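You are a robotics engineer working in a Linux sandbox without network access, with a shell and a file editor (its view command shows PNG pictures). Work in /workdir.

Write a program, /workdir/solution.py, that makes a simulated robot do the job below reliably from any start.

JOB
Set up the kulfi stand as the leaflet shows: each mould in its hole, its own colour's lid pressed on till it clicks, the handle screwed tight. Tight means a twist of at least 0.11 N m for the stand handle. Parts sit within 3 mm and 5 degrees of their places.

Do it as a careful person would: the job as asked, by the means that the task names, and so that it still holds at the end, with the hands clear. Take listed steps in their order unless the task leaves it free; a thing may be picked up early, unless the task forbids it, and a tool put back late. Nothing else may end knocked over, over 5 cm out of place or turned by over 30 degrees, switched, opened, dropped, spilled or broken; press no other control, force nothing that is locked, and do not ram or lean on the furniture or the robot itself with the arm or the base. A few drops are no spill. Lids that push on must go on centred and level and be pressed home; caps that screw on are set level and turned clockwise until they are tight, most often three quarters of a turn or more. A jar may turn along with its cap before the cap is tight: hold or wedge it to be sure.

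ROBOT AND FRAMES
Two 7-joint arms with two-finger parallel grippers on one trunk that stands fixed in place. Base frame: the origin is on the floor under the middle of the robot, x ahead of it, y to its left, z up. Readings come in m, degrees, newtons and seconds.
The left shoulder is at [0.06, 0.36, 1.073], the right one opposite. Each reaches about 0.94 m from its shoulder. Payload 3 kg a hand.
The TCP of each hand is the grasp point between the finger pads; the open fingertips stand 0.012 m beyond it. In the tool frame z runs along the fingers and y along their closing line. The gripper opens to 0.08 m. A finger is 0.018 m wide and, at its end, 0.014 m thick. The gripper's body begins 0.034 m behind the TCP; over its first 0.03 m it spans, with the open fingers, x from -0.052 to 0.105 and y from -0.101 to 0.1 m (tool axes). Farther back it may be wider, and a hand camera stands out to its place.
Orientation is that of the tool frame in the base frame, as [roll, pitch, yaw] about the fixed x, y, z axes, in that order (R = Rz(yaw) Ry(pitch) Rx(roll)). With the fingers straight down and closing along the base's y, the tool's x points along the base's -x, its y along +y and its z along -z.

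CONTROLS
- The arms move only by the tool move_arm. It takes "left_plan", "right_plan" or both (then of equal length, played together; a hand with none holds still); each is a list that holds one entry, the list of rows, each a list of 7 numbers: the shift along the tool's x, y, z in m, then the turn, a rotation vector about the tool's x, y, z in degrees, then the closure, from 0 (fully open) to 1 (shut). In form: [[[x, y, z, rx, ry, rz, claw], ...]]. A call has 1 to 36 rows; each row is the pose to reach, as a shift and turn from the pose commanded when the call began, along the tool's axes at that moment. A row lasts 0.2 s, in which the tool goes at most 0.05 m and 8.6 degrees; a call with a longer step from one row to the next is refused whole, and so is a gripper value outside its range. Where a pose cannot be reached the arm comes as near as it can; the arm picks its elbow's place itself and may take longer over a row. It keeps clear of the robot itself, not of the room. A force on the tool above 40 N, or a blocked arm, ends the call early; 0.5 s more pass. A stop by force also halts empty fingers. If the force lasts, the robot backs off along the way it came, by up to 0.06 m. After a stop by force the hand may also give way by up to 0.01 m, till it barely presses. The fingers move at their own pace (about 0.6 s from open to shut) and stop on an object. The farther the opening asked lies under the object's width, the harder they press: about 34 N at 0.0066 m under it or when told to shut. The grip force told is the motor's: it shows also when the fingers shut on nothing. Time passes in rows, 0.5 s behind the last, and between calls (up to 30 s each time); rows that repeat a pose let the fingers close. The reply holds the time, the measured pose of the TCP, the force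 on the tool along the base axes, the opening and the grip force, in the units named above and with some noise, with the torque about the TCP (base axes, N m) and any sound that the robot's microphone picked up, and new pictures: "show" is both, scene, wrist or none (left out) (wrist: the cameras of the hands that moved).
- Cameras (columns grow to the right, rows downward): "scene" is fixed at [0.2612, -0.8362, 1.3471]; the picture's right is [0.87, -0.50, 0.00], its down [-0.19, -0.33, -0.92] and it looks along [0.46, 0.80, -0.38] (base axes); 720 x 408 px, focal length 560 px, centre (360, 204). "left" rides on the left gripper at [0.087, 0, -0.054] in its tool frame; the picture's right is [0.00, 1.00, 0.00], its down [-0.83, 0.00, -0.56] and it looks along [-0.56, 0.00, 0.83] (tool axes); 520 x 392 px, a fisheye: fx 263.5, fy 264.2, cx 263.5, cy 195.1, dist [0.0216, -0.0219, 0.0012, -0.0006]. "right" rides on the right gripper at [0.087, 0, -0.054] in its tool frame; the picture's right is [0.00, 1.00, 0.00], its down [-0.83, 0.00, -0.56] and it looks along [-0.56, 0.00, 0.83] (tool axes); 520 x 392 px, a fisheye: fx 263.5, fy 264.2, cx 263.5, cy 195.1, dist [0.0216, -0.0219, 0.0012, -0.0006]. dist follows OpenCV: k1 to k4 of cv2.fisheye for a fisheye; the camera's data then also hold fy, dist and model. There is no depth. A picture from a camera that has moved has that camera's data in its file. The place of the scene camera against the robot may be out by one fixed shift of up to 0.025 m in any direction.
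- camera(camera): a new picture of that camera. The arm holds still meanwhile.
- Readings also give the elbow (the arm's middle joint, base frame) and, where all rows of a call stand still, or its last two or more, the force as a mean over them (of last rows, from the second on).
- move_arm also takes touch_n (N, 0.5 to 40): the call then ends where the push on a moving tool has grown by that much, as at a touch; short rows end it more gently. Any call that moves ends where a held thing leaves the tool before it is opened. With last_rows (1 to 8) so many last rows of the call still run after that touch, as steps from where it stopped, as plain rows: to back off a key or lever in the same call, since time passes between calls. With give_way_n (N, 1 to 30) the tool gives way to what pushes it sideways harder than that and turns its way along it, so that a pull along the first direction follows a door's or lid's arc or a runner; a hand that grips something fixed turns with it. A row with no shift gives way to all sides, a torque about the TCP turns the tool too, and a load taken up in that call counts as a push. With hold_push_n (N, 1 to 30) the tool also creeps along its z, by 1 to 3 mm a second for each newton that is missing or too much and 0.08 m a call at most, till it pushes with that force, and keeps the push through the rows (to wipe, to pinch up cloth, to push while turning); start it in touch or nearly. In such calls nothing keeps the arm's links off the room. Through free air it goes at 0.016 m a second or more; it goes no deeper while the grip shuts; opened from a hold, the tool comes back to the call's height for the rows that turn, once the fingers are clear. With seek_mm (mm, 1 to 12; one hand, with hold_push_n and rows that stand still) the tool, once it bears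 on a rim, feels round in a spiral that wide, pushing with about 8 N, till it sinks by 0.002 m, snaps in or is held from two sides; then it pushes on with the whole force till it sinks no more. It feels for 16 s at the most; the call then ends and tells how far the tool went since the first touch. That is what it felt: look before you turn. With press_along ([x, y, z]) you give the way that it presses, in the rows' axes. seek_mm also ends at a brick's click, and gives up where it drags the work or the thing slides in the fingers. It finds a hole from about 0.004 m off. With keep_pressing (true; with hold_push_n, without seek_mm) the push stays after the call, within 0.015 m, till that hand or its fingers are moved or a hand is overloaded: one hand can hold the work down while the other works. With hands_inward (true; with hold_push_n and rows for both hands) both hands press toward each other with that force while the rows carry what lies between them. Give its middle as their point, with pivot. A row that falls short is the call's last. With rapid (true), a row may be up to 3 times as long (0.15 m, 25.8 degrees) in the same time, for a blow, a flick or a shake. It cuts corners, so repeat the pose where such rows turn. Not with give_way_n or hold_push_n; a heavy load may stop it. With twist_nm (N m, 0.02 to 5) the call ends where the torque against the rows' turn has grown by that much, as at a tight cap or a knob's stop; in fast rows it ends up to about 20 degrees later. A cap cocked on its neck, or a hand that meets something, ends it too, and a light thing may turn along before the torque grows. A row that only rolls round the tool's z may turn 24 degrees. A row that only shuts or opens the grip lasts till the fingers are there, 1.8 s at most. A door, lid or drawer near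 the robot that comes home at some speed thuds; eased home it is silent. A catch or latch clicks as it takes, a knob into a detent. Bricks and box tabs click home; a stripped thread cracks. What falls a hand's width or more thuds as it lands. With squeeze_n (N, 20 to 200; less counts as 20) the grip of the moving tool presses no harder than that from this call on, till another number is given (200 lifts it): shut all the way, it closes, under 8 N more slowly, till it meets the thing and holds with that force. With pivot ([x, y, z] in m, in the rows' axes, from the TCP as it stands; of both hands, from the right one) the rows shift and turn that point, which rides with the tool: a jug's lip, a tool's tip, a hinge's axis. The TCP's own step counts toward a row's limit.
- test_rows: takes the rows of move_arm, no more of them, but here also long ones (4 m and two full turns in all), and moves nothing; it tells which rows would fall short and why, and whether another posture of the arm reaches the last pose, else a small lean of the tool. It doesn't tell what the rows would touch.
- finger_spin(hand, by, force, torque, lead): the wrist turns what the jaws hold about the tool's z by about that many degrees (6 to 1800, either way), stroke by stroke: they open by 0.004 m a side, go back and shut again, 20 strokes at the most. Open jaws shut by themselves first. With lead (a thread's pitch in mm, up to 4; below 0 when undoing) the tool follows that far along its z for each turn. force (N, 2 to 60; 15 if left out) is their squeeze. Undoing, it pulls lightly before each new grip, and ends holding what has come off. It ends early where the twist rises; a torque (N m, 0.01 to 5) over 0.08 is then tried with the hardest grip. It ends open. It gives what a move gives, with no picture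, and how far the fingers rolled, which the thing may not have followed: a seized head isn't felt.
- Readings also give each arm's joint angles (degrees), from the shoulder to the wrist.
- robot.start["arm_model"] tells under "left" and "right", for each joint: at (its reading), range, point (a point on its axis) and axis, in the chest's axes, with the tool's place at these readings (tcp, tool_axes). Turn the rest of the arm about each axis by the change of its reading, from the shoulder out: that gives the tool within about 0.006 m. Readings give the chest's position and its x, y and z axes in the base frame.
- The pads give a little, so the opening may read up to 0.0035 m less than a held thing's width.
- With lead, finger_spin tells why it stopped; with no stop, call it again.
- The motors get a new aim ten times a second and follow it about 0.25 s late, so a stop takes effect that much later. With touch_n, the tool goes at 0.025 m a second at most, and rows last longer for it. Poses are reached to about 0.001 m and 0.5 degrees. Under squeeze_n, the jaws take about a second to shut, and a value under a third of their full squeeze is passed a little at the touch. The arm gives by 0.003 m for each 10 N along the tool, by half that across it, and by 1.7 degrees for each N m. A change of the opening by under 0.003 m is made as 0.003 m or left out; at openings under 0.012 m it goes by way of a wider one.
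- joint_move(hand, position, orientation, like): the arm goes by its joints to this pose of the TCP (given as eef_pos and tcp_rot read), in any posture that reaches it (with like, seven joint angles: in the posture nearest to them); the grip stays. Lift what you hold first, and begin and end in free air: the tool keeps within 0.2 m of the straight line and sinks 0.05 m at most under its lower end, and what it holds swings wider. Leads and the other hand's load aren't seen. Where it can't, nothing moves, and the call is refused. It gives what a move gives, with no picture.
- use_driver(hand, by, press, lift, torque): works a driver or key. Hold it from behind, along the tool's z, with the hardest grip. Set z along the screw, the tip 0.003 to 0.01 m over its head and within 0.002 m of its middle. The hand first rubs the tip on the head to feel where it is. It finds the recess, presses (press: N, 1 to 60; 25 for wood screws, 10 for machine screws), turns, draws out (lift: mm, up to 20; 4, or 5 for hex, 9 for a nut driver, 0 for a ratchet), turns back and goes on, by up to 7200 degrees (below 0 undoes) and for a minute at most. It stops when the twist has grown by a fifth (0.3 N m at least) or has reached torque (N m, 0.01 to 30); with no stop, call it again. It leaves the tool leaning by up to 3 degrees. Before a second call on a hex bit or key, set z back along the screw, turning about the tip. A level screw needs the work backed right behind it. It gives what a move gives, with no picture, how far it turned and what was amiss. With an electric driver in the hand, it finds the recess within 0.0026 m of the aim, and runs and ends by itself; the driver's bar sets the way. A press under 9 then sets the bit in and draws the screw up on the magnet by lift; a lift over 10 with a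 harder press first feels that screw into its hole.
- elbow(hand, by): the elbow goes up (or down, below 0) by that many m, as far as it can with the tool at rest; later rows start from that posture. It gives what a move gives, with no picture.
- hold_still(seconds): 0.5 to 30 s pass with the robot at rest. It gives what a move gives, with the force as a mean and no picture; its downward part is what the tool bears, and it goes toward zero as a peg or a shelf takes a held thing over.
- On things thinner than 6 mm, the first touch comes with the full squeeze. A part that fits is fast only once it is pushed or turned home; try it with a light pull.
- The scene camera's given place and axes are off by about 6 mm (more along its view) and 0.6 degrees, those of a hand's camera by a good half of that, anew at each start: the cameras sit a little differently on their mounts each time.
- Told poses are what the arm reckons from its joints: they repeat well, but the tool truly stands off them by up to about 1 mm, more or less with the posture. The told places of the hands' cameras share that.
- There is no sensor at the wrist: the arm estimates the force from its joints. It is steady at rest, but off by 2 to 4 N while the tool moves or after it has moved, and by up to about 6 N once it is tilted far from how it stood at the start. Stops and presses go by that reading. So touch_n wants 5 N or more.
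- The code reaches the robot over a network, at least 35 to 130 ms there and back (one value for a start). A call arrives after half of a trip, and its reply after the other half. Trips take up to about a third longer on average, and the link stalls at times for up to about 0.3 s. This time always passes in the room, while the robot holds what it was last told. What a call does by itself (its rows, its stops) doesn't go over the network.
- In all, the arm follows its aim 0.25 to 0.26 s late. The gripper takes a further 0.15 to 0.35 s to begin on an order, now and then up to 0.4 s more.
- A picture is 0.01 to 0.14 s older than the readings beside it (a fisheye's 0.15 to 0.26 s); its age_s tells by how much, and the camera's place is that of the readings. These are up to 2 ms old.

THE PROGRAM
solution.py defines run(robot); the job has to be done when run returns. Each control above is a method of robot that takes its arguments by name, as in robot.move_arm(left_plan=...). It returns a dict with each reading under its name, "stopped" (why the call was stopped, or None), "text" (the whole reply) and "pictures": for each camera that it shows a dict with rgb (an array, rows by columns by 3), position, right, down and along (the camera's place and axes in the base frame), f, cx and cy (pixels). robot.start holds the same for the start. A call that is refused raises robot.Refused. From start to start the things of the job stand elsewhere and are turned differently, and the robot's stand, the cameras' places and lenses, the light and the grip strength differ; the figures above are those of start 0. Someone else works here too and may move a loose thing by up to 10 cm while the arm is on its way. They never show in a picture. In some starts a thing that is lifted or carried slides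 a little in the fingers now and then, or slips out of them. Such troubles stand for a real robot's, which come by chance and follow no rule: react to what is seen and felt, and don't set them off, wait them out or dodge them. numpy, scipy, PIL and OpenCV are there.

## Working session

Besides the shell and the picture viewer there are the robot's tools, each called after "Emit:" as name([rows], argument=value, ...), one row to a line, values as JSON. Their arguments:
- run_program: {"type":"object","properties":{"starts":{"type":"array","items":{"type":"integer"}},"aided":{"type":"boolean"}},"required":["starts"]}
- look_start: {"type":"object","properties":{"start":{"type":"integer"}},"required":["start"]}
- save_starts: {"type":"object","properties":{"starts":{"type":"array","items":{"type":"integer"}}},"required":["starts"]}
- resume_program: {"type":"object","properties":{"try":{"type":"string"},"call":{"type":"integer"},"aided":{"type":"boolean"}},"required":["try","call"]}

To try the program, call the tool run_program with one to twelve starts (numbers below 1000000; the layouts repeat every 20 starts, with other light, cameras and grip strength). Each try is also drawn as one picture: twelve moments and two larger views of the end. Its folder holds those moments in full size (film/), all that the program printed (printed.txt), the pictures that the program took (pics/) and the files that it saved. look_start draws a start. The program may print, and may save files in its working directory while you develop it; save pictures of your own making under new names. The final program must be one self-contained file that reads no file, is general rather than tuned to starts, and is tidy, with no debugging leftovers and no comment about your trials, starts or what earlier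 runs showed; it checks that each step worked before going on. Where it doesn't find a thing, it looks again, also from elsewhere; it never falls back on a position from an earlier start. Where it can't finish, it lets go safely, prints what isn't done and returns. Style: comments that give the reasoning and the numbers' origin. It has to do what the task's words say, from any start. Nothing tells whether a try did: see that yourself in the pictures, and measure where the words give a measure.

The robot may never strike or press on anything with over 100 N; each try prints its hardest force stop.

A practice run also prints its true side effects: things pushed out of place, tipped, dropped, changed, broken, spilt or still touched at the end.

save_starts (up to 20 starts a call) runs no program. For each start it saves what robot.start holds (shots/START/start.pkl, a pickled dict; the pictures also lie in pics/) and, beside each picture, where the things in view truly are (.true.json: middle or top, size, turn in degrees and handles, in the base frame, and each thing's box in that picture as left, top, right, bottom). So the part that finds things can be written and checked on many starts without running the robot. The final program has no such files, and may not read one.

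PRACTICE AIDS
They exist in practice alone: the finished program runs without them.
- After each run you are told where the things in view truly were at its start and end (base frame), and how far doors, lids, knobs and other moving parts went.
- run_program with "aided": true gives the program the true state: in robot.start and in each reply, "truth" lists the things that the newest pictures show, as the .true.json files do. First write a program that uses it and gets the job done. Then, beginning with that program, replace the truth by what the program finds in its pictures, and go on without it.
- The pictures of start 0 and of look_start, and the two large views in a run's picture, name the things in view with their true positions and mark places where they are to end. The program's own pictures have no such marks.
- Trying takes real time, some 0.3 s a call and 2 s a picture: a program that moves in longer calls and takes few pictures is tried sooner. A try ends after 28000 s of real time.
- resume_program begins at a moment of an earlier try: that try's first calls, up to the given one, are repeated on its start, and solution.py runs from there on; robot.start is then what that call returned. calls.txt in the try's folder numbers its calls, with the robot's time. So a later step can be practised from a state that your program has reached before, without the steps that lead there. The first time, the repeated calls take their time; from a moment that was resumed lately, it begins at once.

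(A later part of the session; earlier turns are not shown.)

Emit:
run_program(starts=[200,207,216,213,218,205], aided=true)

```text
start 200: the program ran to its end; ended at 690 s after 321 calls; force stops 0; side effects: none; picture: runs/013_start200/film.png
truly, at the start (base frame, m): kulfi stand middle [0.744, -0.002, 0.907], turned -90.0 degrees; green kulfi mould middle [0.783, 0.31, 0.882], turned -88.0 degrees; orange kulfi mould middle [0.783, 0.23, 0.882], turned -88.0 degrees; pink kulfi mould middle [0.783, 0.15, 0.882], turned -88.0 degrees; green kulfi mould middle [0.772, -0.274, 0.882], turned -87.0 degrees; orange kulfi mould middle [0.772, -0.354, 0.882], turned -87.0 degrees; pink kulfi mould middle [0.772, -0.194, 0.882], turned -87.0 degrees; green mould lid middle [0.678, 0.15, 0.873], turned 180.0 degrees; orange mould lid middle [0.678, 0.31, 0.873], turned 180.0 degrees; pink mould lid middle [0.678, 0.23, 0.873], turned 180.0 degrees; green mould lid middle [0.668, -0.274, 0.873], turned -180.0 degrees; orange mould lid middle [0.668, -0.354, 0.873], turned -180.0 degrees; pink mould lid middle [0.668, -0.194, 0.873], turned -180.0 degrees; stand handle middle [0.764, -0.475, 0.902], turned -178.0 degrees; grey tray middle [0.73, -0.274, 0.866], turned -90.0 degrees; blue tray middle [0.74, 0.23, 0.866], turned -90.0 degrees
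truly, at the end (base frame, m): kulfi stand middle [0.741, 0.001, 0.907], turned -91.0 degrees; green kulfi mould middle [0.74, -0.057, 0.916], turned 128.0 degrees; orange kulfi mould middle [0.792, -0.029, 0.916], turned 157.0 degrees; pink kulfi mould middle [0.689, -0.027, 0.916], turned 114.0 degrees; green kulfi mould middle [0.742, 0.061, 0.916], turned 88.0 degrees; orange kulfi mould middle [0.689, 0.032, 0.916], turned 39.0 degrees; pink kulfi mould middle [0.792, 0.031, 0.916], turned 46.0 degrees; green mould lid middle [0.742, 0.061, 0.955], turned -168.0 degrees; orange mould lid middle [0.689, 0.032, 0.955], turned 62.0 degrees; pink mould lid middle [0.792, 0.031, 0.955], turned 127.0 degrees; green mould lid middle [0.74, -0.057, 0.955], turned -167.0 degrees; orange mould lid middle [0.792, -0.029, 0.955], turned -127.0 degrees; pink mould lid middle [0.689, -0.027, 0.955], turned 133.0 degrees; stand handle middle [0.741, 0.001, 0.98], turned -150.0 degrees; kitchen scale tare button middle [0.664, 0.425, 0.879], slid to -0.0 (shut 0.0, open 0.002); grey tray middle [0.73, -0.274, 0.866], turned -90.0 degrees
truly, parts that move: kitchen scale tare button slides from 0 (shut) to 2 (open) mm: -0 at the start, -0 to -0 on the way, -0 at the end
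77 Setback: the pink mould does not go into its hole.
105 INJECT orange mould 5 0.03
115 Setback: the orange mould slipped out of the left hand.
406 INJECT orange lid 5 0.012
415 Setback: the orange lid slipped out of the right hand.
567 INJECT white handle None 0.012
690 The kulfi stand is set up.

start 207: the program ran to its end; ended at 691 s after 339 calls; force stops 0; side effects: none; picture: runs/013_start207/film.png
truly, at the start (base frame, m): kulfi stand middle [0.745, 0.03, 0.907], turned -90.0 degrees; green kulfi mould middle [0.768, 0.354, 0.882], turned -85.0 degrees; orange kulfi mould middle [0.772, 0.274, 0.882], turned -85.0 degrees; pink kulfi mould middle [0.776, 0.194, 0.882], turned -85.0 degrees; green kulfi mould middle [0.77, -0.207, 0.882], turned -88.0 degrees; orange kulfi mould middle [0.769, -0.287, 0.882], turned -88.0 degrees; pink kulfi mould middle [0.771, -0.127, 0.882], turned -88.0 degrees; green mould lid middle [0.672, 0.188, 0.873], turned -177.0 degrees; orange mould lid middle [0.664, 0.348, 0.873], turned -177.0 degrees; pink mould lid middle [0.668, 0.268, 0.873], turned -177.0 degrees; green mould lid middle [0.665, -0.205, 0.873], turned 179.0 degrees; orange mould lid middle [0.664, -0.285, 0.873], turned 179.0 degrees; pink mould lid middle [0.666, -0.125, 0.873], turned 179.0 degrees; stand handle middle [0.719, -0.377, 0.902], turned 179.0 degrees; blue tray middle [0.73, 0.271, 0.866], turned -87.0 degrees; kitchen scale tare button middle [0.664, 0.475, 0.879], slid to -0.0 (shut 0.0, open 0.002)
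truly, at the end (base frame, m): kulfi stand middle [0.745, 0.029, 0.907], turned -95.0 degrees; green kulfi mould middle [0.74, -0.03, 0.916], turned 40.0 degrees; orange kulfi mould middle [0.794, -0.005, 0.916], turned 149.0 degrees; pink kulfi mould middle [0.691, 0.004, 0.916], turned 109.0 degrees; green kulfi mould middle [0.751, 0.089, 0.916], turned 85.0 degrees; orange kulfi mould middle [0.697, 0.063, 0.916], turned 46.0 degrees; pink kulfi mould middle [0.799, 0.055, 0.916], turned 80.0 degrees; green mould lid middle [0.751, 0.089, 0.955], turned -170.0 degrees; orange mould lid middle [0.697, 0.063, 0.955], turned -131.0 degrees; pink mould lid middle [0.799, 0.055, 0.955], turned 128.0 degrees; green mould lid middle [0.74, -0.03, 0.955], turned -169.0 degrees; orange mould lid middle [0.794, -0.005, 0.955], turned -129.0 degrees; pink mould lid middle [0.691, 0.004, 0.955], turned 115.0 degrees; stand handle middle [0.745, 0.029, 0.98], turned -155.0 degrees; blue tray middle [0.73, 0.27, 0.866], turned -87.0 degrees; grey tray middle [0.725, -0.203, 0.866], turned -90.0 degrees
truly, parts that move: kitchen scale tare button slides from 0 (shut) to 2 (open) mm: -0 at the start, -0 to -0 on the way, -0 at the end
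130 INJECT green mould 4 0.06
139 Setback: the green mould slipped out of the left hand.
398 INJECT green lid 4 0.012
406 Setback: the green lid slipped out of the right hand.
536 INJECT white handle None 0.03
544 Setback: the white handle slipped out of the right hand.
691 The kulfi stand is set up.

start 216: the program ran to its end; ended at 706 s after 330 calls; force stops 0; side effects: none; picture: runs/013_start216/film.png
truly, at the start (base frame, m): kulfi stand middle [0.699, -0.136, 0.907], turned -93.0 degrees; green kulfi mould middle [0.727, 0.211, 0.882], turned -88.0 degrees; orange kulfi mould middle [0.726, 0.131, 0.882], turned -88.0 degrees; pink kulfi mould middle [0.725, 0.051, 0.882], turned -88.0 degrees; green kulfi mould middle [0.715, -0.375, 0.882], turned -88.0 degrees; orange kulfi mould middle [0.715, -0.455, 0.882], turned -88.0 degrees; pink kulfi mould middle [0.715, -0.295, 0.882], turned -88.0 degrees; green mould lid middle [0.62, 0.053, 0.873], turned 179.0 degrees; orange mould lid middle [0.623, 0.213, 0.873], turned 179.0 degrees; pink mould lid middle [0.621, 0.133, 0.873], turned 179.0 degrees; green mould lid middle [0.611, -0.375, 0.873], turned 180.0 degrees; orange mould lid middle [0.611, -0.455, 0.873], turned 180.0 degrees; pink mould lid middle [0.611, -0.295, 0.873], turned 180.0 degrees; stand handle middle [0.694, -0.565, 0.902], turned -167.0 degrees; kitchen scale tare button middle [0.614, 0.325, 0.879], slid to -0.0 (shut 0.0, open 0.002); blue tray middle [0.683, 0.132, 0.866], turned -91.0 degrees
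truly, at the end (base frame, m): kulfi stand middle [0.701, -0.137, 0.907], turned -97.0 degrees; green kulfi mould middle [0.693, -0.196, 0.916], turned 118.0 degrees; orange kulfi mould middle [0.749, -0.173, 0.916], turned 147.0 degrees; pink kulfi mould middle [0.755, -0.113, 0.916], turned 121.0 degrees; green kulfi mould middle [0.709, -0.078, 0.916], turned 80.0 degrees; orange kulfi mould middle [0.653, -0.101, 0.916], turned 18.0 degrees; pink kulfi mould middle [0.645, -0.159, 0.916], turned 75.0 degrees; green mould lid middle [0.709, -0.078, 0.955], turned 161.0 degrees; orange mould lid middle [0.653, -0.101, 0.955], turned 66.0 degrees; pink mould lid middle [0.645, -0.159, 0.955], turned 126.0 degrees; green mould lid middle [0.693, -0.196, 0.955], turned -173.0 degrees; orange mould lid middle [0.749, -0.173, 0.955], turned -133.0 degrees; pink mould lid middle [0.755, -0.113, 0.955], turned 112.0 degrees; stand handle middle [0.701, -0.137, 0.98], turned -3.0 degrees; blue tray middle [0.683, 0.132, 0.866], turned -91.0 degrees; grey tray middle [0.673, -0.375, 0.866], turned -90.0 degrees
truly, parts that move: kitchen scale tare button slides from 0 (shut) to 2 (open) mm: -0 at the start, -0 to -0 on the way, -0 at the end
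185 INJECT pink mould 3 0.012
360 INJECT orange lid 5 0.03
368 Setback: the orange lid slipped out of the right hand.
520 INJECT white handle None 0.06
528 Setback: the white handle slipped out of the right hand.
706 The kulfi stand is set up.

start 213: the program ran to its end; ended at 687 s after 312 calls; force stops 1, the hardest at 40 N; side effects: none; picture: runs/013_start213/film.png
truly, at the start (base frame, m): kulfi stand middle [0.636, -0.032, 0.907], turned -89.0 degrees; green kulfi mould middle [0.683, 0.31, 0.882], turned -88.0 degrees; orange kulfi mould middle [0.683, 0.23, 0.882], turned -88.0 degrees; pink kulfi mould middle [0.683, 0.15, 0.882], turned -88.0 degrees; green kulfi mould middle [0.682, -0.27, 0.882], turned -88.0 degrees; orange kulfi mould middle [0.682, -0.35, 0.882], turned -88.0 degrees; pink kulfi mould middle [0.682, -0.19, 0.882], turned -88.0 degrees; green mould lid middle [0.578, 0.15, 0.873], turned 180.0 degrees; orange mould lid middle [0.578, 0.31, 0.873], turned 180.0 degrees; pink mould lid middle [0.578, 0.23, 0.873], turned 180.0 degrees; green mould lid middle [0.578, -0.27, 0.873], turned 180.0 degrees; orange mould lid middle [0.578, -0.35, 0.873], turned 180.0 degrees; pink mould lid middle [0.578, -0.19, 0.873], turned 180.0 degrees; stand handle middle [0.628, -0.478, 0.902], turned -177.0 degrees; grey tray middle [0.64, -0.27, 0.866], turned -90.0 degrees; kitchen scale tare button middle [0.564, 0.425, 0.879], slid to -0.0 (shut 0.0, open 0.002)
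truly, at the end (base frame, m): kulfi stand middle [0.633, -0.033, 0.907], turned -89.0 degrees; green kulfi mould middle [0.633, -0.092, 0.916], turned 130.0 degrees; orange kulfi mould middle [0.685, -0.061, 0.916], turned 155.0 degrees; pink kulfi mould middle [0.684, -0.002, 0.916], turned 135.0 degrees; green kulfi mould middle [0.632, 0.026, 0.916], turned 90.0 degrees; orange kulfi mould middle [0.581, -0.004, 0.916], turned 54.0 degrees; pink kulfi mould middle [0.582, -0.064, 0.916], turned 67.0 degrees; green mould lid middle [0.632, 0.026, 0.955], turned -175.0 degrees; orange mould lid middle [0.581, -0.004, 0.955], turned 75.0 degrees; pink mould lid middle [0.582, -0.064, 0.955], turned 135.0 degrees; green mould lid middle [0.633, -0.092, 0.955], turned -165.0 degrees; orange mould lid middle [0.685, -0.061, 0.955], turned -125.0 degrees; pink mould lid middle [0.684, -0.002, 0.955], turned 100.0 degrees; stand handle middle [0.802, -0.607, 0.874], turned 92.0 degrees; blue tray middle [0.64, 0.23, 0.866], turned -90.0 degrees; grey tray middle [0.64, -0.27, 0.866], turned -90.0 degrees
truly, parts that move: kitchen scale tare button slides from 0 (shut) to 2 (open) mm: -0 at the start, -0 to -0 on the way, -0 at the end
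135 INJECT green mould 4 0.06
144 Setback: the green mould slipped out of the left hand.
459 INJECT orange lid 2 0.06
468 Setback: the orange lid slipped out of the left hand.
545 INJECT white handle None 0.06
552 Setback: the white handle slipped out of the right hand.
593 Setback: no loose white handle was found.
630 Setback: no loose white handle was found.
646 Setback: the right arm was stopped: stopped in row 13 (right hand): the force on the tool passed its limit at 40 N (the readings are from after the stop); the commanded pose is now the measured one.
687 Setback: no loose white handle was found.
687 Not done: the handle is not on.

start 218: the program ran to its end; ended at 724 s after 309 calls; force stops 0; side effects: none; picture: runs/013_start218/film.png
truly, at the start (base frame, m): kulfi stand middle [0.623, -0.121, 0.907], turned -88.0 degrees; green kulfi mould middle [0.675, 0.22, 0.882], turned -86.0 degrees; orange kulfi mould middle [0.678, 0.14, 0.882], turned -86.0 degrees; pink kulfi mould middle [0.68, 0.06, 0.882], turned -86.0 degrees; green kulfi mould middle [0.682, -0.37, 0.882], turned -88.0 degrees; orange kulfi mould middle [0.682, -0.45, 0.882], turned -88.0 degrees; pink kulfi mould middle [0.682, -0.29, 0.882], turned -88.0 degrees; green mould lid middle [0.576, 0.056, 0.873], turned -178.0 degrees; orange mould lid middle [0.571, 0.216, 0.873], turned -178.0 degrees; pink mould lid middle [0.573, 0.136, 0.873], turned -178.0 degrees; green mould lid middle [0.578, -0.37, 0.873], turned 180.0 degrees; orange mould lid middle [0.578, -0.45, 0.873], turned 180.0 degrees; pink mould lid middle [0.578, -0.29, 0.873], turned -180.0 degrees; stand handle middle [0.627, -0.572, 0.902], turned -153.0 degrees; blue tray middle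 [0.635, 0.138, 0.866], turned -88.0 degrees; kitchen scale tare button middle [0.564, 0.325, 0.879], slid to -0.0 (shut 0.0, open 0.002)
truly, at the end (base frame, m): kulfi stand middle [0.618, -0.123, 0.907], turned -89.0 degrees; green kulfi mould middle [0.618, -0.183, 0.916], turned 127.0 degrees; orange kulfi mould middle [0.67, -0.153, 0.916], turned 154.0 degrees; pink kulfi mould middle [0.669, -0.092, 0.916], turned 136.0 degrees; green kulfi mould middle [0.617, -0.064, 0.916], turned 90.0 degrees; orange kulfi mould middle [0.566, -0.093, 0.916], turned 60.0 degrees; pink kulfi mould middle [0.567, -0.153, 0.916], turned 60.0 degrees; green mould lid middle [0.617, -0.064, 0.955], turned -163.0 degrees; orange mould lid middle [0.566, -0.093, 0.955], turned 92.0 degrees; pink mould lid middle [0.567, -0.153, 0.955], turned 137.0 degrees; green mould lid middle [0.618, -0.183, 0.955], turned -165.0 degrees; orange mould lid middle [0.67, -0.153, 0.955], turned -130.0 degrees; pink mould lid middle [0.669, -0.092, 0.955], turned 100.0 degrees; stand handle middle [0.624, -0.497, 0.88], turned 177.0 degrees; blue tray middle [0.635, 0.138, 0.866], turned -88.0 degrees; kitchen scale tare button middle [0.564, 0.325, 0.879], slid to -0.0 (shut 0.0, open 0.002)
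truly, parts that move: kitchen scale tare button slides from 0 (shut) to 2 (open) mm: -0 at the start, -0 to -0 on the way, -0 at the end
253 Setback: the orange mould does not go into its hole.
281 INJECT green mould 1 0.03
290 Setback: the green mould slipped out of the right hand.
492 INJECT green lid 1 0.03
499 Setback: the green lid slipped out of the left hand.
548 INJECT white handle None 0.06
556 Setback: the white handle slipped out of the right hand.
601 Setback: the white handle is not clear from close by.
642 Setback: the white handle is not clear from close by.
683 Setback: the white handle is not clear from close by.
724 Setback: the white handle is not clear from close by.
724 Not done: the handle is not on.

start 205: the program ran to its end; ended at 631 s after 282 calls; force stops 0; side effects: none; picture: runs/013_start205/film.png
truly, at the start (base frame, m): kulfi stand middle [0.624, 0.044, 0.907], turned -90.0 degrees; green kulfi mould middle [0.683, 0.36, 0.882], turned -88.0 degrees; orange kulfi mould middle [0.683, 0.28, 0.882], turned -88.0 degrees; pink kulfi mould middle [0.683, 0.2, 0.882], turned -88.0 degrees; green kulfi mould middle [0.682, -0.22, 0.882], turned -88.0 degrees; orange kulfi mould middle [0.682, -0.3, 0.882], turned -88.0 degrees; pink kulfi mould middle [0.682, -0.14, 0.882], turned -88.0 degrees; green mould lid middle [0.578, 0.2, 0.873], turned 180.0 degrees; orange mould lid middle [0.578, 0.36, 0.873], turned 180.0 degrees; pink mould lid middle [0.578, 0.28, 0.873], turned 180.0 degrees; green mould lid middle [0.578, -0.22, 0.873], turned 180.0 degrees; orange mould lid middle [0.578, -0.3, 0.873], turned 180.0 degrees; pink mould lid middle [0.578, -0.14, 0.873], turned 180.0 degrees; stand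 handle middle [0.64, -0.432, 0.902], turned -145.0 degrees; grey tray middle [0.64, -0.22, 0.866], turned -90.0 degrees; blue tray middle [0.64, 0.28, 0.866], turned -90.0 degrees
truly, at the end (base frame, m): kulfi stand middle [0.621, 0.043, 0.907], turned -90.0 degrees; green kulfi mould middle [0.62, -0.017, 0.916], turned 135.0 degrees; orange kulfi mould middle [0.57, 0.072, 0.916], turned 150.0 degrees; pink kulfi mould middle [0.57, 0.012, 0.916], turned 118.0 degrees; green kulfi mould middle [0.621, 0.102, 0.916], turned 89.0 degrees; orange kulfi mould middle [0.673, 0.013, 0.916], turned 60.0 degrees; pink kulfi mould middle [0.673, 0.073, 0.916], turned 81.0 degrees; green mould lid middle [0.621, 0.102, 0.955], turned -155.0 degrees; orange mould lid middle [0.673, 0.013, 0.955], turned 69.0 degrees; pink mould lid middle [0.673, 0.073, 0.955], turned 130.0 degrees; green mould lid middle [0.62, -0.017, 0.955], turned -165.0 degrees; orange mould lid middle [0.57, 0.072, 0.955], turned -130.0 degrees; pink mould lid middle [0.57, 0.012, 0.955], turned -87.0 degrees; stand handle middle [0.786, -0.504, 0.874], turned -81.0 degrees; kitchen scale tare button middle [0.564, 0.475, 0.879], slid to -0.0 (shut 0.0, open 0.002); grey tray middle [0.64, -0.22, 0.866], turned -90.0 degrees
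truly, parts that move: kitchen scale tare button slides from 0 (shut) to 2 (open) mm: -0 at the start, -0 to -0 on the way, -0 at the end
130 INJECT green mould 4 0.03
138 Setback: the green mould slipped out of the left hand.
353 INJECT pink lid 0 0.03
361 Setback: the pink lid slipped out of the left hand.
542 INJECT white handle None 0.06
550 Setback: the white handle slipped out of the right hand.
570 Setback: there is no room to take the white handle.
589 Setback: there is no room to take the white handle.
608 Setback: there is no room to take the white handle.
627 Setback: there is no room to take the white handle.
631 Not done: the handle is not on.
```

```bash
cd /workdir; ls; ls runs | tail -20; wc -l src/*; cat dev/build.sh dev/lg.sh
```

```text
dev
pics
runs
shots
solution.py
src
start0
v
011_start74
011_start99
012_start103
012_start104
012_start106
012_start109
012_start110
012_start111
012_start113
012_start115
012_start117
012_start118
012_start119
012_start127
013_start200
013_start205
013_start207
013_start213
013_start216
013_start218
  179 src/a_geom.py
  368 src/b_vision.py
  214 src/c_arm.py
  611 src/d_job.py
 1372 total
cd /workdir; cat src/a_geom.py src/b_vision.py src/c_arm.py src/d_job.py > /tmp/core.py
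if [ "$1" = final ]; then cp /tmp/core.py solution.py; else cat /tmp/core.py dev/wrap.py $1 > solution.py; fi
python3 -c "import solution" && wc -l solution.py; rm -rf __pycache__
# lg.sh run from to : condensed log lines between two sim times
awk -v a=$2 -v b=$3 '$1+0>=a && $1+0<=b' /workdir/runs/$1/log.txt | grep -v VIEW | sed -E 's/\.0([],])/\1/g; s/set_(mould|lid|handle)\///; s/ +/ /g; s/, /,/g' | cut -c1-${4:-230}
```

```bash
cd /workdir; cat src/a_geom.py src/b_vision.py
```

```text
"""Set up the kulfi stand: six moulds, their six lids, then the handle.

The moulds lie on their sides, so one hand picks each up by its cone and offers it to the other,
which takes it by the neck and lowers it into its hole. Lids and handle go straight to the stand.
Everything is found by fitting the outline of its shape to the hand cameras' pictures, just before
it is used. Lengths are in m, angles in degrees, forces in N, all in the base frame.
"""
from contextlib import suppress
from dataclasses import dataclass
from functools import cached_property, partial
from itertools import product

import cv2
import numpy as np
from scipy.ndimage import gaussian_filter1d
from scipy.spatial.transform import Rotation

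X, Y, Z = np.eye(3)

# The leaflet's plan, hole by hole, anticlockwise seen from above and starting with the far left
# hole (30 degrees left of straight ahead). Its steps 2 and 4 deal with the first three holes of
# ORDER, steps 3 and 5 with the other three, and step 6 is the handle.
PLAN = ("pink", "green", "orange", "pink", "green", "orange")
FIRST_HOLE = 30
ORDER = (0, 5, 4, 3, 2, 1)

# Measured sizes of the worktop, the trays and the stand.
WORKTOP = 0.860
TRAY_FLOOR = WORKTOP + 0.004
PLATE_TOP = WORKTOP + 0.082
PLATE_RADIUS = 0.089
HOLE_RING = 0.060
HOLE_RADIUS = 0.0202

# Measured shapes. Each is a stack of truncated cones (from, to, radius at from, radius at to)
# along the part's axis, with zero at the face that is on top when the part is in its place.
SHAPES = {
    "mould": ((-0.087, -0.018, 0.0104, 0.019), (-0.018, -0.013, 0.0221, 0.0221), (-0.013, 0.0, 0.0189, 0.0189)),
    "lid": ((-0.0172, -0.0014, 0.0231, 0.0231), (-0.0014, 0.0, 0.0231, 0.0218)),
    "handle": ((-0.0745, -0.061, 0.011, 0.011), (-0.061, -0.052, 0.011, 0.007), (-0.052, -0.0175, 0.007, 0.007),
               (-0.0175, -0.0037, 0.0157, 0.0157), (-0.0037, 0.0, 0.0157, 0.013)),
}
KNOB_SHAPE = SHAPES["handle"][3:]
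STAND_SHAPE = ((-0.082, 0.0, PLATE_RADIUS, PLATE_RADIUS),)
# How far each part's top stands over the plate when it is home, and what shows of it there.
SEATED_TOP = {"mould": 0.018, "lid": 0.0207, "handle": 0.075}
SEATED_SHAPES = {"mould": ((-0.017, -0.0137, 0.0225, 0.0225), (-0.0137, -0.0008, 0.0194, 0.0194)),
                 "lid": ((-0.0203, -0.017, 0.0225, 0.0225), *SHAPES["lid"]), "handle": SHAPES["handle"]}
# The ways in which a loose part rests: the slope of its axis (a lying one rests on its two widest
# ends), the height of its top face over the tray's floor, and how far behind that face the middle
# of its picture from above is. The handle only lies if it has fallen.
POSTURES = {"mould": ((9, 0.0245, 0.044),), "lid": ((90, 0.0175, 0.005),),
            "handle": ((90, 0.0755, 0.008), (5, 0.016, 0.037))}
# The parts' hues in the hand cameras' pictures.
HUES = {"pink": 340, "orange": 30, "green": 101}


class Setback(Exception):
    """A step went wrong in a way that a fresh attempt may put right."""


# ---------------------------------------------------------------------------------- geometry

def unit(v):
    return v / (np.linalg.norm(v, axis=-1, keepdims=True) + 1e-12)


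def turn(axis, degrees):
    return Rotation.from_rotvec(np.multiply(axis, degrees), degrees=True).as_matrix()


def heading(degrees):
    a = np.radians(degrees)
    return np.stack([np.cos(a), np.sin(a), np.zeros_like(a)], -1)


def bearing(v):
    return np.degrees(np.arctan2(v[1], v[0]))


def wrapped(degrees, period=360):
    return (degrees + period / 2) % period - period / 2


def angle_between(a, b):
    return np.degrees(np.arctan2(np.linalg.norm(np.cross(a, b)), a @ b))


def swing(a, b):
    """The smallest rotation that takes direction a to direction b."""
    return turn(unit(np.cross(a, b)), angle_between(a, b))


def hand_axes(yaw, lean):
    """Fingers down, leaning towards the heading yaw, with the camera on the side they lean from."""
    return turn(Z, yaw) @ turn(Y, 180 - lean)


@dataclass(eq=False)
class Pose:
    at: np.ndarray
    axes: np.ndarray

    @property
    def axis(self):
        return self.axes[:, 2]

    @property
    def upright(self):
        return self.axis[2] > 0.7

    def __matmul__(self, other):
        return Pose(self.at + self.axes @ other.at, self.axes @ other.axes)

    def inverse(self):
        return Pose(-self.axes.T @ self.at, self.axes.T)

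    def shifted(self, by):
        return Pose(self.at + by, self.axes)

    def backed(self, by):
        return self.shifted(-by * self.axis)

    def raised_to(self, height):
        return self.shifted(max(0, height - self.at[2]) * Z)

    def nudged(self, step):
        """Moved by step[:3] and turned about its own place by the rotation vector step[3:] (radians)."""
        return Pose(self.at + step[:3], Rotation.from_rotvec(step[3:]).as_matrix() @ self.axes)

    def local(self, points):
        return (points - self.at) @ self.axes

    def world(self, points):
        return self.at + points @ self.axes.T

    def distance(self, other):
        return np.linalg.norm(self.at - other.at)


ORIGIN = Pose(np.zeros(3), np.eye(3))


def pointing(at, axis=Z):
    """A pose for a round thing, of which only the place and the axis matter."""
    side = unit(np.cross(X if abs(axis[0]) < 0.9 else Y, axis))
    return Pose(np.array(at, float), np.column_stack([side, np.cross(axis, side), axis]))


def pierces(shape, pose, eye, points, upto=np.inf):
    """Tell which sight lines from the eye through the points meet a shape; upto=1 ends them at the points."""
    e, d = pose.local(eye), (points - eye) @ pose.axes
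    rise = np.where(abs(d[..., 2]) < 1e-9, 1e-9, d[..., 2])
    met = np.zeros(rise.shape, bool)
    for s0, s1, r0, r1 in shape:
        # Within a cone's slab, (distance from the axis)^2 - radius^2 is a parabola along the line.
        slope = (r1 - r0) / (s1 - s0)
        ends = (s0 - e[2]) / rise, (s1 - e[2]) / rise
        first, last = np.maximum(np.minimum(*ends), 0), np.minimum(np.maximum(*ends), upto)
        r = r0 + slope * (e[2] - s0)
        a = (d[..., :2] ** 2).sum(-1) - (slope * rise) ** 2
        b = d[..., :2] @ e[:2] - slope * rise * r
        c = e[:2] @ e[:2] - r * r
        for t in (first, last, np.clip(-b / (a + 1e-15), first, last)):
            met |= (first < last) & (a * t * t + 2 * b * t + c < 0)
    return met


def gap(shape, pose, points):
    """The distance of each point from a shape, below zero inside it."""
    p = pose.local(points)
    off_axis, along = np.hypot(p[..., 0], p[..., 1]), p[..., 2]
    gaps = []
    for s0, s1, r0, r1 in shape:
        a, b = off_axis - np.interp(along, (s0, s1), (r0, r1)), np.maximum(s0 - along, along - s1)
        gaps.append(np.where((a > 0) & (b > 0), np.hypot(a, b), np.maximum(a, b)))
    return np.min(gaps, axis=0)


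# ------------------------------------------------------------------------------------ vision

class View:
    """A hand camera's picture, with the pose of the tool and the shapes of the hand that are in the way."""

    def __init__(self, picture, tool, screens, mount_error=ORIGIN):
        self.picture, self.tool, self.screens = picture, tool, screens
        self.told = Pose(np.array(picture["position"]),
                         np.column_stack([picture[k] for k in ("right", "down", "along")]))
        self.camera, self.calibrated = self.told @ mount_error, mount_error is not ORIGIN
        self.focal = np.array([picture["f"], picture["fy"]])
        self.centre = np.array([picture["cx"], picture["cy"]])
        self.maps = {}

    @property
    def eye(self):
        return self.camera.at

    def pixels(self, points):
        """OpenCV's fisheye model."""
        p = self.camera.local(points)
        r = np.hypot(p[..., 0], p[..., 1]) + 1e-12
        t = np.arctan2(r, p[..., 2])
        bent = t * np.polyval([*self.picture["dist"][::-1], 1], np.minimum(t, 1.5) ** 2)
        return self.centre + self.focal * p[..., :2] * (bent / r)[..., None]

    def shows(self, points, screens=()):
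        # The picture is black beyond about one focal length from its centre.
        uv = self.pixels(points)
        shown = ((uv > 3) & (uv < np.array(self.picture["rgb"].shape[1::-1]) - 4)).all(-1)
        shown &= np.linalg.norm(uv - self.centre, axis=-1) < 0.96 * self.focal[0]
        for shape, pose in (*self.screens, *screens):
            shown &= ~pierces(shape, pose, self.eye, points, upto=1)
        return shown

    def sample(self, image, points):
        uv = self.pixels(points).astype(np.float32)
        return cv2.remap(image, uv[..., 0], uv[..., 1], cv2.INTER_LINEAR)

    @cached_property
    def smooth(self):
        return cv2.GaussianBlur(self.picture["rgb"].astype(np.float32), (0, 0), 0.7)

    @cached_property
    def brightness(self):
        return self.smooth.max(-1) + 15

    def strength(self, colour):
        """How much of a colour each pixel has. Being linear in the light, it keeps blurred edges in place."""
        if colour not in self.maps:
            r, g, b = np.moveaxis(self.smooth, -1, 0)
            chroma = (r - (g + b) / 2) + 0.866j * (g - b)
            if colour == "white":
                value = (r + g + b) / 3 - abs(chroma)
            else:
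                chroma = chroma * np.exp(-1j * np.radians(HUES[colour]))
                value = np.maximum(chroma.real - abs(chroma.imag), 0)
            self.maps[colour] = value.astype(np.float32)
        return self.maps[colour]

    def likeness(self, colour):
        """From 0 to 1, how surely each pixel has the colour, in light or shade."""
        if colour == "white":
            return np.clip(self.strength(colour) / 140, 0, 1)
        # The granite is a dull orange, so the orange parts (saturation over 0.6) get a higher bar.
        least = 0.40 if colour == "orange" else 0.15
        return np.clip((self.strength(colour) / self.brightness - least) / 0.12, 0, 1)


def silhouette(shape, pose, eye):
    """Points on a shape's outline as seen from the eye, and the outward direction at each."""
    e = pose.local(eye)
    points, tangents = [], []
    for s0, s1, r0, r1 in shape:
        for s, r in ((s0, r0), (s1, r1)):
            out = heading(np.linspace(0, 360, int(r * 3000), endpoint=False))
            points.append(r * out + s * Z)
            tangents.append(np.cross(Z, out))
        slope = (r1 - r0) / (s1 - s0)
        graze = (r0 + slope * (e[2] - s0)) / (np.hypot(e[0], e[1]) + 1e-9)
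        if abs(graze) < 1:
            s = np.arange(s0 + 0.001, s1, 0.002)[:, None]
            for side in (-1, 1):
                out = heading(bearing(e) + side * np.degrees(np.arccos(graze)))
                points.append((r0 + slope * (s - s0)) * out + s * Z)
                tangents.append(np.tile(Z + slope * out, (len(s), 1)))
    # Of all these rims and flanks, the outline is what has the shape on one side only.
    points = pose.world(np.vstack(points))
    normals = unit(np.cross(np.vstack(tangents) @ pose.axes.T, points - eye))
    ahead, behind = (pierces(shape, pose, eye, points + k * normals) for k in (0.0002, -0.0002))
    normals[ahead] *= -1
    return points[ahead != behind], normals[ahead != behind]


def circle(pose, radius, eye, count):
    out = heading(np.linspace(0, 360, count, endpoint=False)) @ pose.axes.T
    points = pose.at + radius * out
    normals = unit(np.cross(np.cross(pose.axis, out), points - eye))
    return points, normals * np.sign((normals * out).sum(-1))[:, None]


def hole_pose(stand, hole, height=0.0):
    """The pose that far over a hole's middle; hole None is the stud in the middle of the plate."""
    return stand @ ORIGIN.shifted(height * Z + (0 if hole is None else HOLE_RING * heading(60 * hole)))


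def levelled(stand):
    """A fit lets the stand's height and tilt give a little; they are known, and must not drift from fit to fit."""
    return Pose(np.r_[stand.at[:2], PLATE_TOP], turn(Z, bearing(stand.axes[:, 0])))


def seated_solids(stand, seated):
    return {hole: (SEATED_SHAPES[kind], hole_pose(stand, hole, SEATED_TOP[kind])) for hole, kind in seated.items()}


def find_edges(view, colour, points, normals, span):
    """Search across an outline, span pixels each way, for the step down from the thing's colour.

    Gives the step's offset, a weight for its clearness and the size of a pixel there.
    """
    pixel = np.linalg.norm(points - view.eye, axis=-1) / view.focal[0]
    if not len(points):
        return pixel, pixel, pixel
    steps = np.arange(-span - 2, span + 2.01, 0.25)
    lines = points[:, None] + (pixel[:, None] * steps)[..., None] * normals[:, None]
    # A wide search would catch on shadows, which the likeness hardly shows.
    image = 60 * view.likeness(colour) if span > 14 else view.strength(colour)
    fall = -4 * gaussian_filter1d(view.sample(image, lines), 3, axis=1, order=1, mode="nearest")
    peak = np.zeros(fall.shape, bool)
    peak[:, 1:-1] = (fall[:, 1:-1] >= fall[:, :-2]) & (fall[:, 1:-1] > fall[:, 2:])
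    score = np.where(peak & (abs(steps) <= span), fall * np.exp(-0.5 * (steps / span) ** 2), 0)
    best = np.clip(score.argmax(1), 1, len(steps) - 2)
    before, top, after = (fall[np.arange(len(points)), best + k] for k in (-1, 0, 1))
    offset = steps[best] + 0.25 * np.clip(0.5 * (after - before) / (2 * top - before - after + 1e-9), -1, 1)
    # Grain makes slopes of up to 1.5 grey levels a pixel.
    weight = np.where(score.max(1) > 0, np.clip((top - 1.5) / 6, 0, 1), 0)
    return offset * pixel, weight, pixel


def part_outline(view, shape, colour, screens=()):
    """The visible outline of one part as a function of its pose, in the form that fit() takes."""
    def outline(pose):
        points, normals = silhouette(shape, pose, view.eye)
        shown = view.shows(points, screens)
        return [(view, colour, points[shown], normals[shown])]
    return outline


def stand_outline(view, seated, screens=()):
    """The same for the stand: its rim, its empty holes and the parts that are in it."""
    def outline(pose):
        solids = seated_solids(pose, seated)
        rings = [circle(pose, PLATE_RADIUS, view.eye, 120)]
        for hole in set(range(6)) - set(seated):
            points, normals = circle(hole_pose(pose, hole), HOLE_RADIUS, view.eye, 45)
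            rings.append((points, -normals))
        points, normals = (np.vstack(column) for column in zip(*rings))
        shown = view.shows(points, (*screens, *solids.values()))
        pieces = [(view, "white", points[shown], normals[shown])]
        for hole in set(seated) - {None}:
            others = [solid for k, solid in solids.items() if k != hole]
            pieces += part_outline(view, solids[hole][0], PLAN[hole], (*screens, *others))(solids[hole][1])
        return pieces
    return outline


def joined(outlines):
    return lambda pose: [piece for outline in outlines for piece in outline(pose)]


def measure(pieces, span):
    """For all pieces of an outline: points, normals, and what find_edges gives for them."""
    found = [(*piece[2:], *find_edges(*piece, span)) for piece in pieces]
    return (np.concatenate(column) for column in zip(*found))


def agreement(pieces, within=0.001):
    """The share of an outline that has an edge in the picture within a small distance or 1.5 pixels."""
    _, _, offsets, weights, pixel = measure(pieces, 4)
    if len(offsets) < 20:
        return 0.0
    return float(np.mean((weights > 0.2) & (abs(offsets) < np.maximum(within, 1.5 * pixel))))


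def motion_rows(points, normals, about):
    """How far a small shift and turn carries each point along its normal."""
    return np.hstack([normals, np.cross(points - about, normals)])


def robust_step(rows, offsets, weights, scale, prior_rows, prior_offsets):
    """Least squares that gives up on edges lying more than a few times scale from the rest."""
    step = np.zeros(rows.shape[1])
    for soften in (4, 2, 1, 1):
        w = weights / (1 + ((rows @ step - offsets) / (soften * scale)) ** 2) ** 2 / (2 * scale) ** 2
        step = np.linalg.solve((rows.T * w) @ rows + prior_rows.T @ prior_rows,
                               (rows.T * w) @ offsets + prior_rows.T @ prior_offsets)
    return step


def fit(outline, guess, leeway, frame=ORIGIN.axes, spans=(12, 8, 4, 3, 2)):
    """Pull an outline onto the picture's edges; gives the agreement and the pose.

    leeway is how far the guess may be off along and about the three axes of frame.
    """
    prior = np.kron(np.eye(2), frame.T) / np.r_[leeway[:3], np.radians(leeway[3:])][:, None]
    pose, moved = guess, np.zeros(6)
    for span in spans:
        points, normals, offsets, weights, pixel = measure(outline(pose), span)
        step = robust_step(motion_rows(points, normals, pose.at), offsets, weights, pixel * max(0.7, span / 4),
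                           prior, -prior @ moved)
        pose, moved = pose.nudged(step), moved + step
    return agreement(outline(pose)), pose


def best_fit(fits):
    return max(fits, key=lambda found: found[0], default=(0.0, None))


def calibrate(views, stand):
    """Find how a hand's camera sits on its mount from views of the empty stand at different hand angles.

    The unknowns are the mount's error (6), the stand's pose (6) and the arm's own error in each
    view (3). Gives the worst agreement, the mount's error and the stand's pose.
    """
    leeway = np.r_[[0.004] * 3, np.radians([0.4] * 3), 0.02, 0.02, 0.0003, np.radians([0.05, 0.05, 10]),
                   [0.0004] * (3 * len(views))]
    error, stand, moved = ORIGIN, levelled(stand), np.zeros(len(leeway))
    for span in (14, 10, 6, 4, 2, 2):
        blocks, scores = [], []
        for k, view in enumerate(views):
            own = slice(12 + 3 * k, 15 + 3 * k)
            view.camera = view.told @ error
            pieces = stand_outline(view, {})(stand.shifted(moved[own]))
            points, normals, *edges = measure(pieces, span)
            rows = np.zeros((len(points), len(leeway)))
            rows[:, :6] = -motion_rows(view.camera.local(points), normals @ view.camera.axes, 0)
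            rows[:, 6:12] = motion_rows(points, normals, stand.at)
            rows[:, own] = normals
            blocks.append((rows, *edges))
            scores.append(agreement(pieces))
        rows, offsets, weights, pixel = (np.concatenate(column) for column in zip(*blocks))
        step = robust_step(rows, offsets, weights, pixel * max(0.7, span / 4), np.diag(1 / leeway), -moved / leeway)
        error, stand, moved = error @ ORIGIN.nudged(step[:6]), stand.nudged(step[6:12]), moved + step
    return min(scores), error, stand


CELL = 0.002


def grid(centre, half):
    steps = np.arange(-round(half / CELL), round(half / CELL) + 1) * CELL
    return centre + steps[:, None, None] * X + steps[None, :, None] * Y


def footprint(shape, pose, half):
    """Which cells of a grid round the origin a shape covers when seen from straight above."""
    return pierces(shape, pose, 100 * Z, grid(np.zeros(3), half))


def spots(view, likeness, centre, half, footprints, least, most):
    """Where one of the footprints matches the picture laid onto the level plane through centre.

    Gives the best few as (place, index of the footprint). The match is the likeness inside the
    footprint less that in a band 4 to 10 mm outside it.
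    """
    cells = grid(centre, half)
    plane = view.sample(likeness, cells)
    scores = []
    for inside in footprints:
        away = cv2.distanceTransform((~inside).astype(np.uint8), cv2.DIST_L2, 3)
        band = (away >= 2) & (away <= 5)
        scores.append(cv2.filter2D(plane, -1, (inside / inside.sum() - band / band.sum()).astype(np.float32)))
    score, which = np.max(scores, axis=0), np.argmax(scores, axis=0)
    peaks = np.argwhere((score >= cv2.dilate(score, np.ones((15, 15), np.uint8))) & (score > least))
    return [(cells[p], which[p]) for p in sorted(map(tuple, peaks), key=lambda p: -score[p])[:most]]


# The stand only slides and turns, but a camera that is not yet calibrated also sees it higher or lower.
STAND_LEEWAY = (0.01, 0.01, 0.0003, 0.05, 0.05, 10)
UNCALIBRATED_LEEWAY = (0.01, 0.01, 0.004, 0.4, 0.4, 10)


def search_stand(view, near, half, seated, screens=()):
    """Search for the stand round a pose, turned by less than half the angle between two holes."""
    poses = [Pose(np.zeros(3), turn(Z, by) @ near.axes) for by in range(-30, 30, 5)]
    footprints = [footprint(STAND_SHAPE, ORIGIN, 0.1) for _ in poses]
    for plate, pose in zip(footprints, poses):
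        for hole in set(range(6)) - set(seated):
            plate &= ~footprint(((-0.01, 0, HOLE_RADIUS, HOLE_RADIUS),), hole_pose(pose, hole), 0.1)
    likeness = np.max([view.likeness(colour) for colour in ("white", *(HUES if seated else ()))], axis=0)
    outline = stand_outline(view, seated, screens)
    leeway = STAND_LEEWAY if view.calibrated else UNCALIBRATED_LEEWAY
    return best_fit(fit(outline, poses[k].shifted(at), leeway)
                    for at, k in spots(view, likeness, near.at, half, footprints, 0.1, 6))


# A part that is in plain view stands out along three quarters of its outline or more.
CLEAR = 0.66


def stands_out(pieces):
    """The share of an outline that has the part's colour 3 mm inside it and not 3 mm outside."""
    (view, colour, points, normals), = pieces
    if len(points) < 20:
        return 0.0
    inside, outside = view.sample(view.likeness(colour), points + np.multiply.outer((-0.003, 0.003), normals))
    bar = 0.65 * max(np.median(inside), 0.6)
    return float(np.mean((inside > bar) & (outside < bar)))


def fit_loose(views, kind, colour, guess):
    """Fit a loose part. From one view its height and tilt are taken as guessed; two views measure them too."""
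    # A standing handle's white foot is lost against its white holder, so only the knob is fitted.
    knob = kind == "handle" and guess.upright
    outlines = [part_outline(view, KNOB_SHAPE if knob else SHAPES[kind], colour) for view in views]
    leeway = (0.01, 0.01, 0.0002, 0.3, 0.3, 10) if len(views) == 1 else (0.01, 0.01, 0.005, 5, 5, 10)
    edges, pose = fit(joined(outlines), guess, leeway, spans=(12, 8, 6, 4, 3, 2))
    score = min(stands_out(outline(pose)) for outline in outlines)
    if kind != "handle":
        return score, pose
    # There are other white things about, but only the handle is white all along its stem, which
    # in shade is still 0.4 times as bright as the knob.
    stem = views[0].sample(views[0].strength(colour), pose.world(np.linspace(0, -0.07, 15)[None, :, None] * Z))
    return min(score, edges) * (stem.min() > 0.35 * stem.max()), pose


def search_loose(view, kind, colour, centre, half):
    """The loose parts of one kind and colour that the view shows round a place, best first."""
    found = []
    for slope, top, middle in POSTURES[kind]:
        axes = [turn(Z, yaw) @ turn(Y, -slope) @ X for yaw in range(0, 360 if slope < 90 else 1, 15)]
        poses = [pointing(middle * axis, axis) for axis in axes]
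        footprints = [footprint(SHAPES[kind], pose, 0.062) for pose in poses]
        level = np.r_[centre[:2], TRAY_FLOOR + top - poses[0].at[2]]
        fits = [fit_loose([view], kind, colour, poses[k].shifted(at))
                for at, k in spots(view, view.likeness(colour), level, half, footprints, 0.2, 12)]
        found += [pose for score, pose in sorted(fits, key=lambda f: -f[0]) if score > CLEAR]
    if kind == "lid":
        # From above, the wide end of a mould looks much like a lid.
        moulds = search_loose(view, "mould", colour, centre, half + 0.04)
        found = [pose for pose in found if all(gap(SHAPES["mould"], mould, pose.at) > 0.01 for mould in moulds)]
    return found


def fit_held(views, tool, part):
    """Find how a part sits in a hand; gives the agreement and its pose in tool axes.

    Between flat pads it can slide and pitch, and rock a little; it turns about the TCP as it does.
    """
    outlines = joined([part_outline(view, part.shape, part.colour) for view in views])
    rock = 4 if part.kind == "mould" else 1
    leeway = (0.004, 0.001, 0.004, rock, 6, rock)

    def outline(pose):
        return outlines(pose @ part.pose)
    score, pose = fit(outline, tool, leeway, tool.axes)
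    # One fit reaches over about 5 mm and 10 degrees, so others start farther off, in two rings.
    for shift, pitch in ((0.009, 18), (0.017, 34)):
        slides = [Pose(np.array([x, 0, z]), turn(Y, by))
                  for x, z, by in product((0, -shift, shift), (0, 0.009), (0, -pitch, pitch))]
        slid = best_fit(fit(outline, tool @ slide, leeway, tool.axes, (28, 18, 12, 8, 4, 3, 2)) for slide in slides)
        # Starting afresh from the better fit frees it from the pull of its first guess.
        score, pose = fit(outline, slid[1] if slid[0] > score + 0.04 else pose, leeway, tool.axes, (6, 4, 3, 2))
        if score > 0.6:
            break
    return score, tool.inverse() @ pose @ part.pose
```

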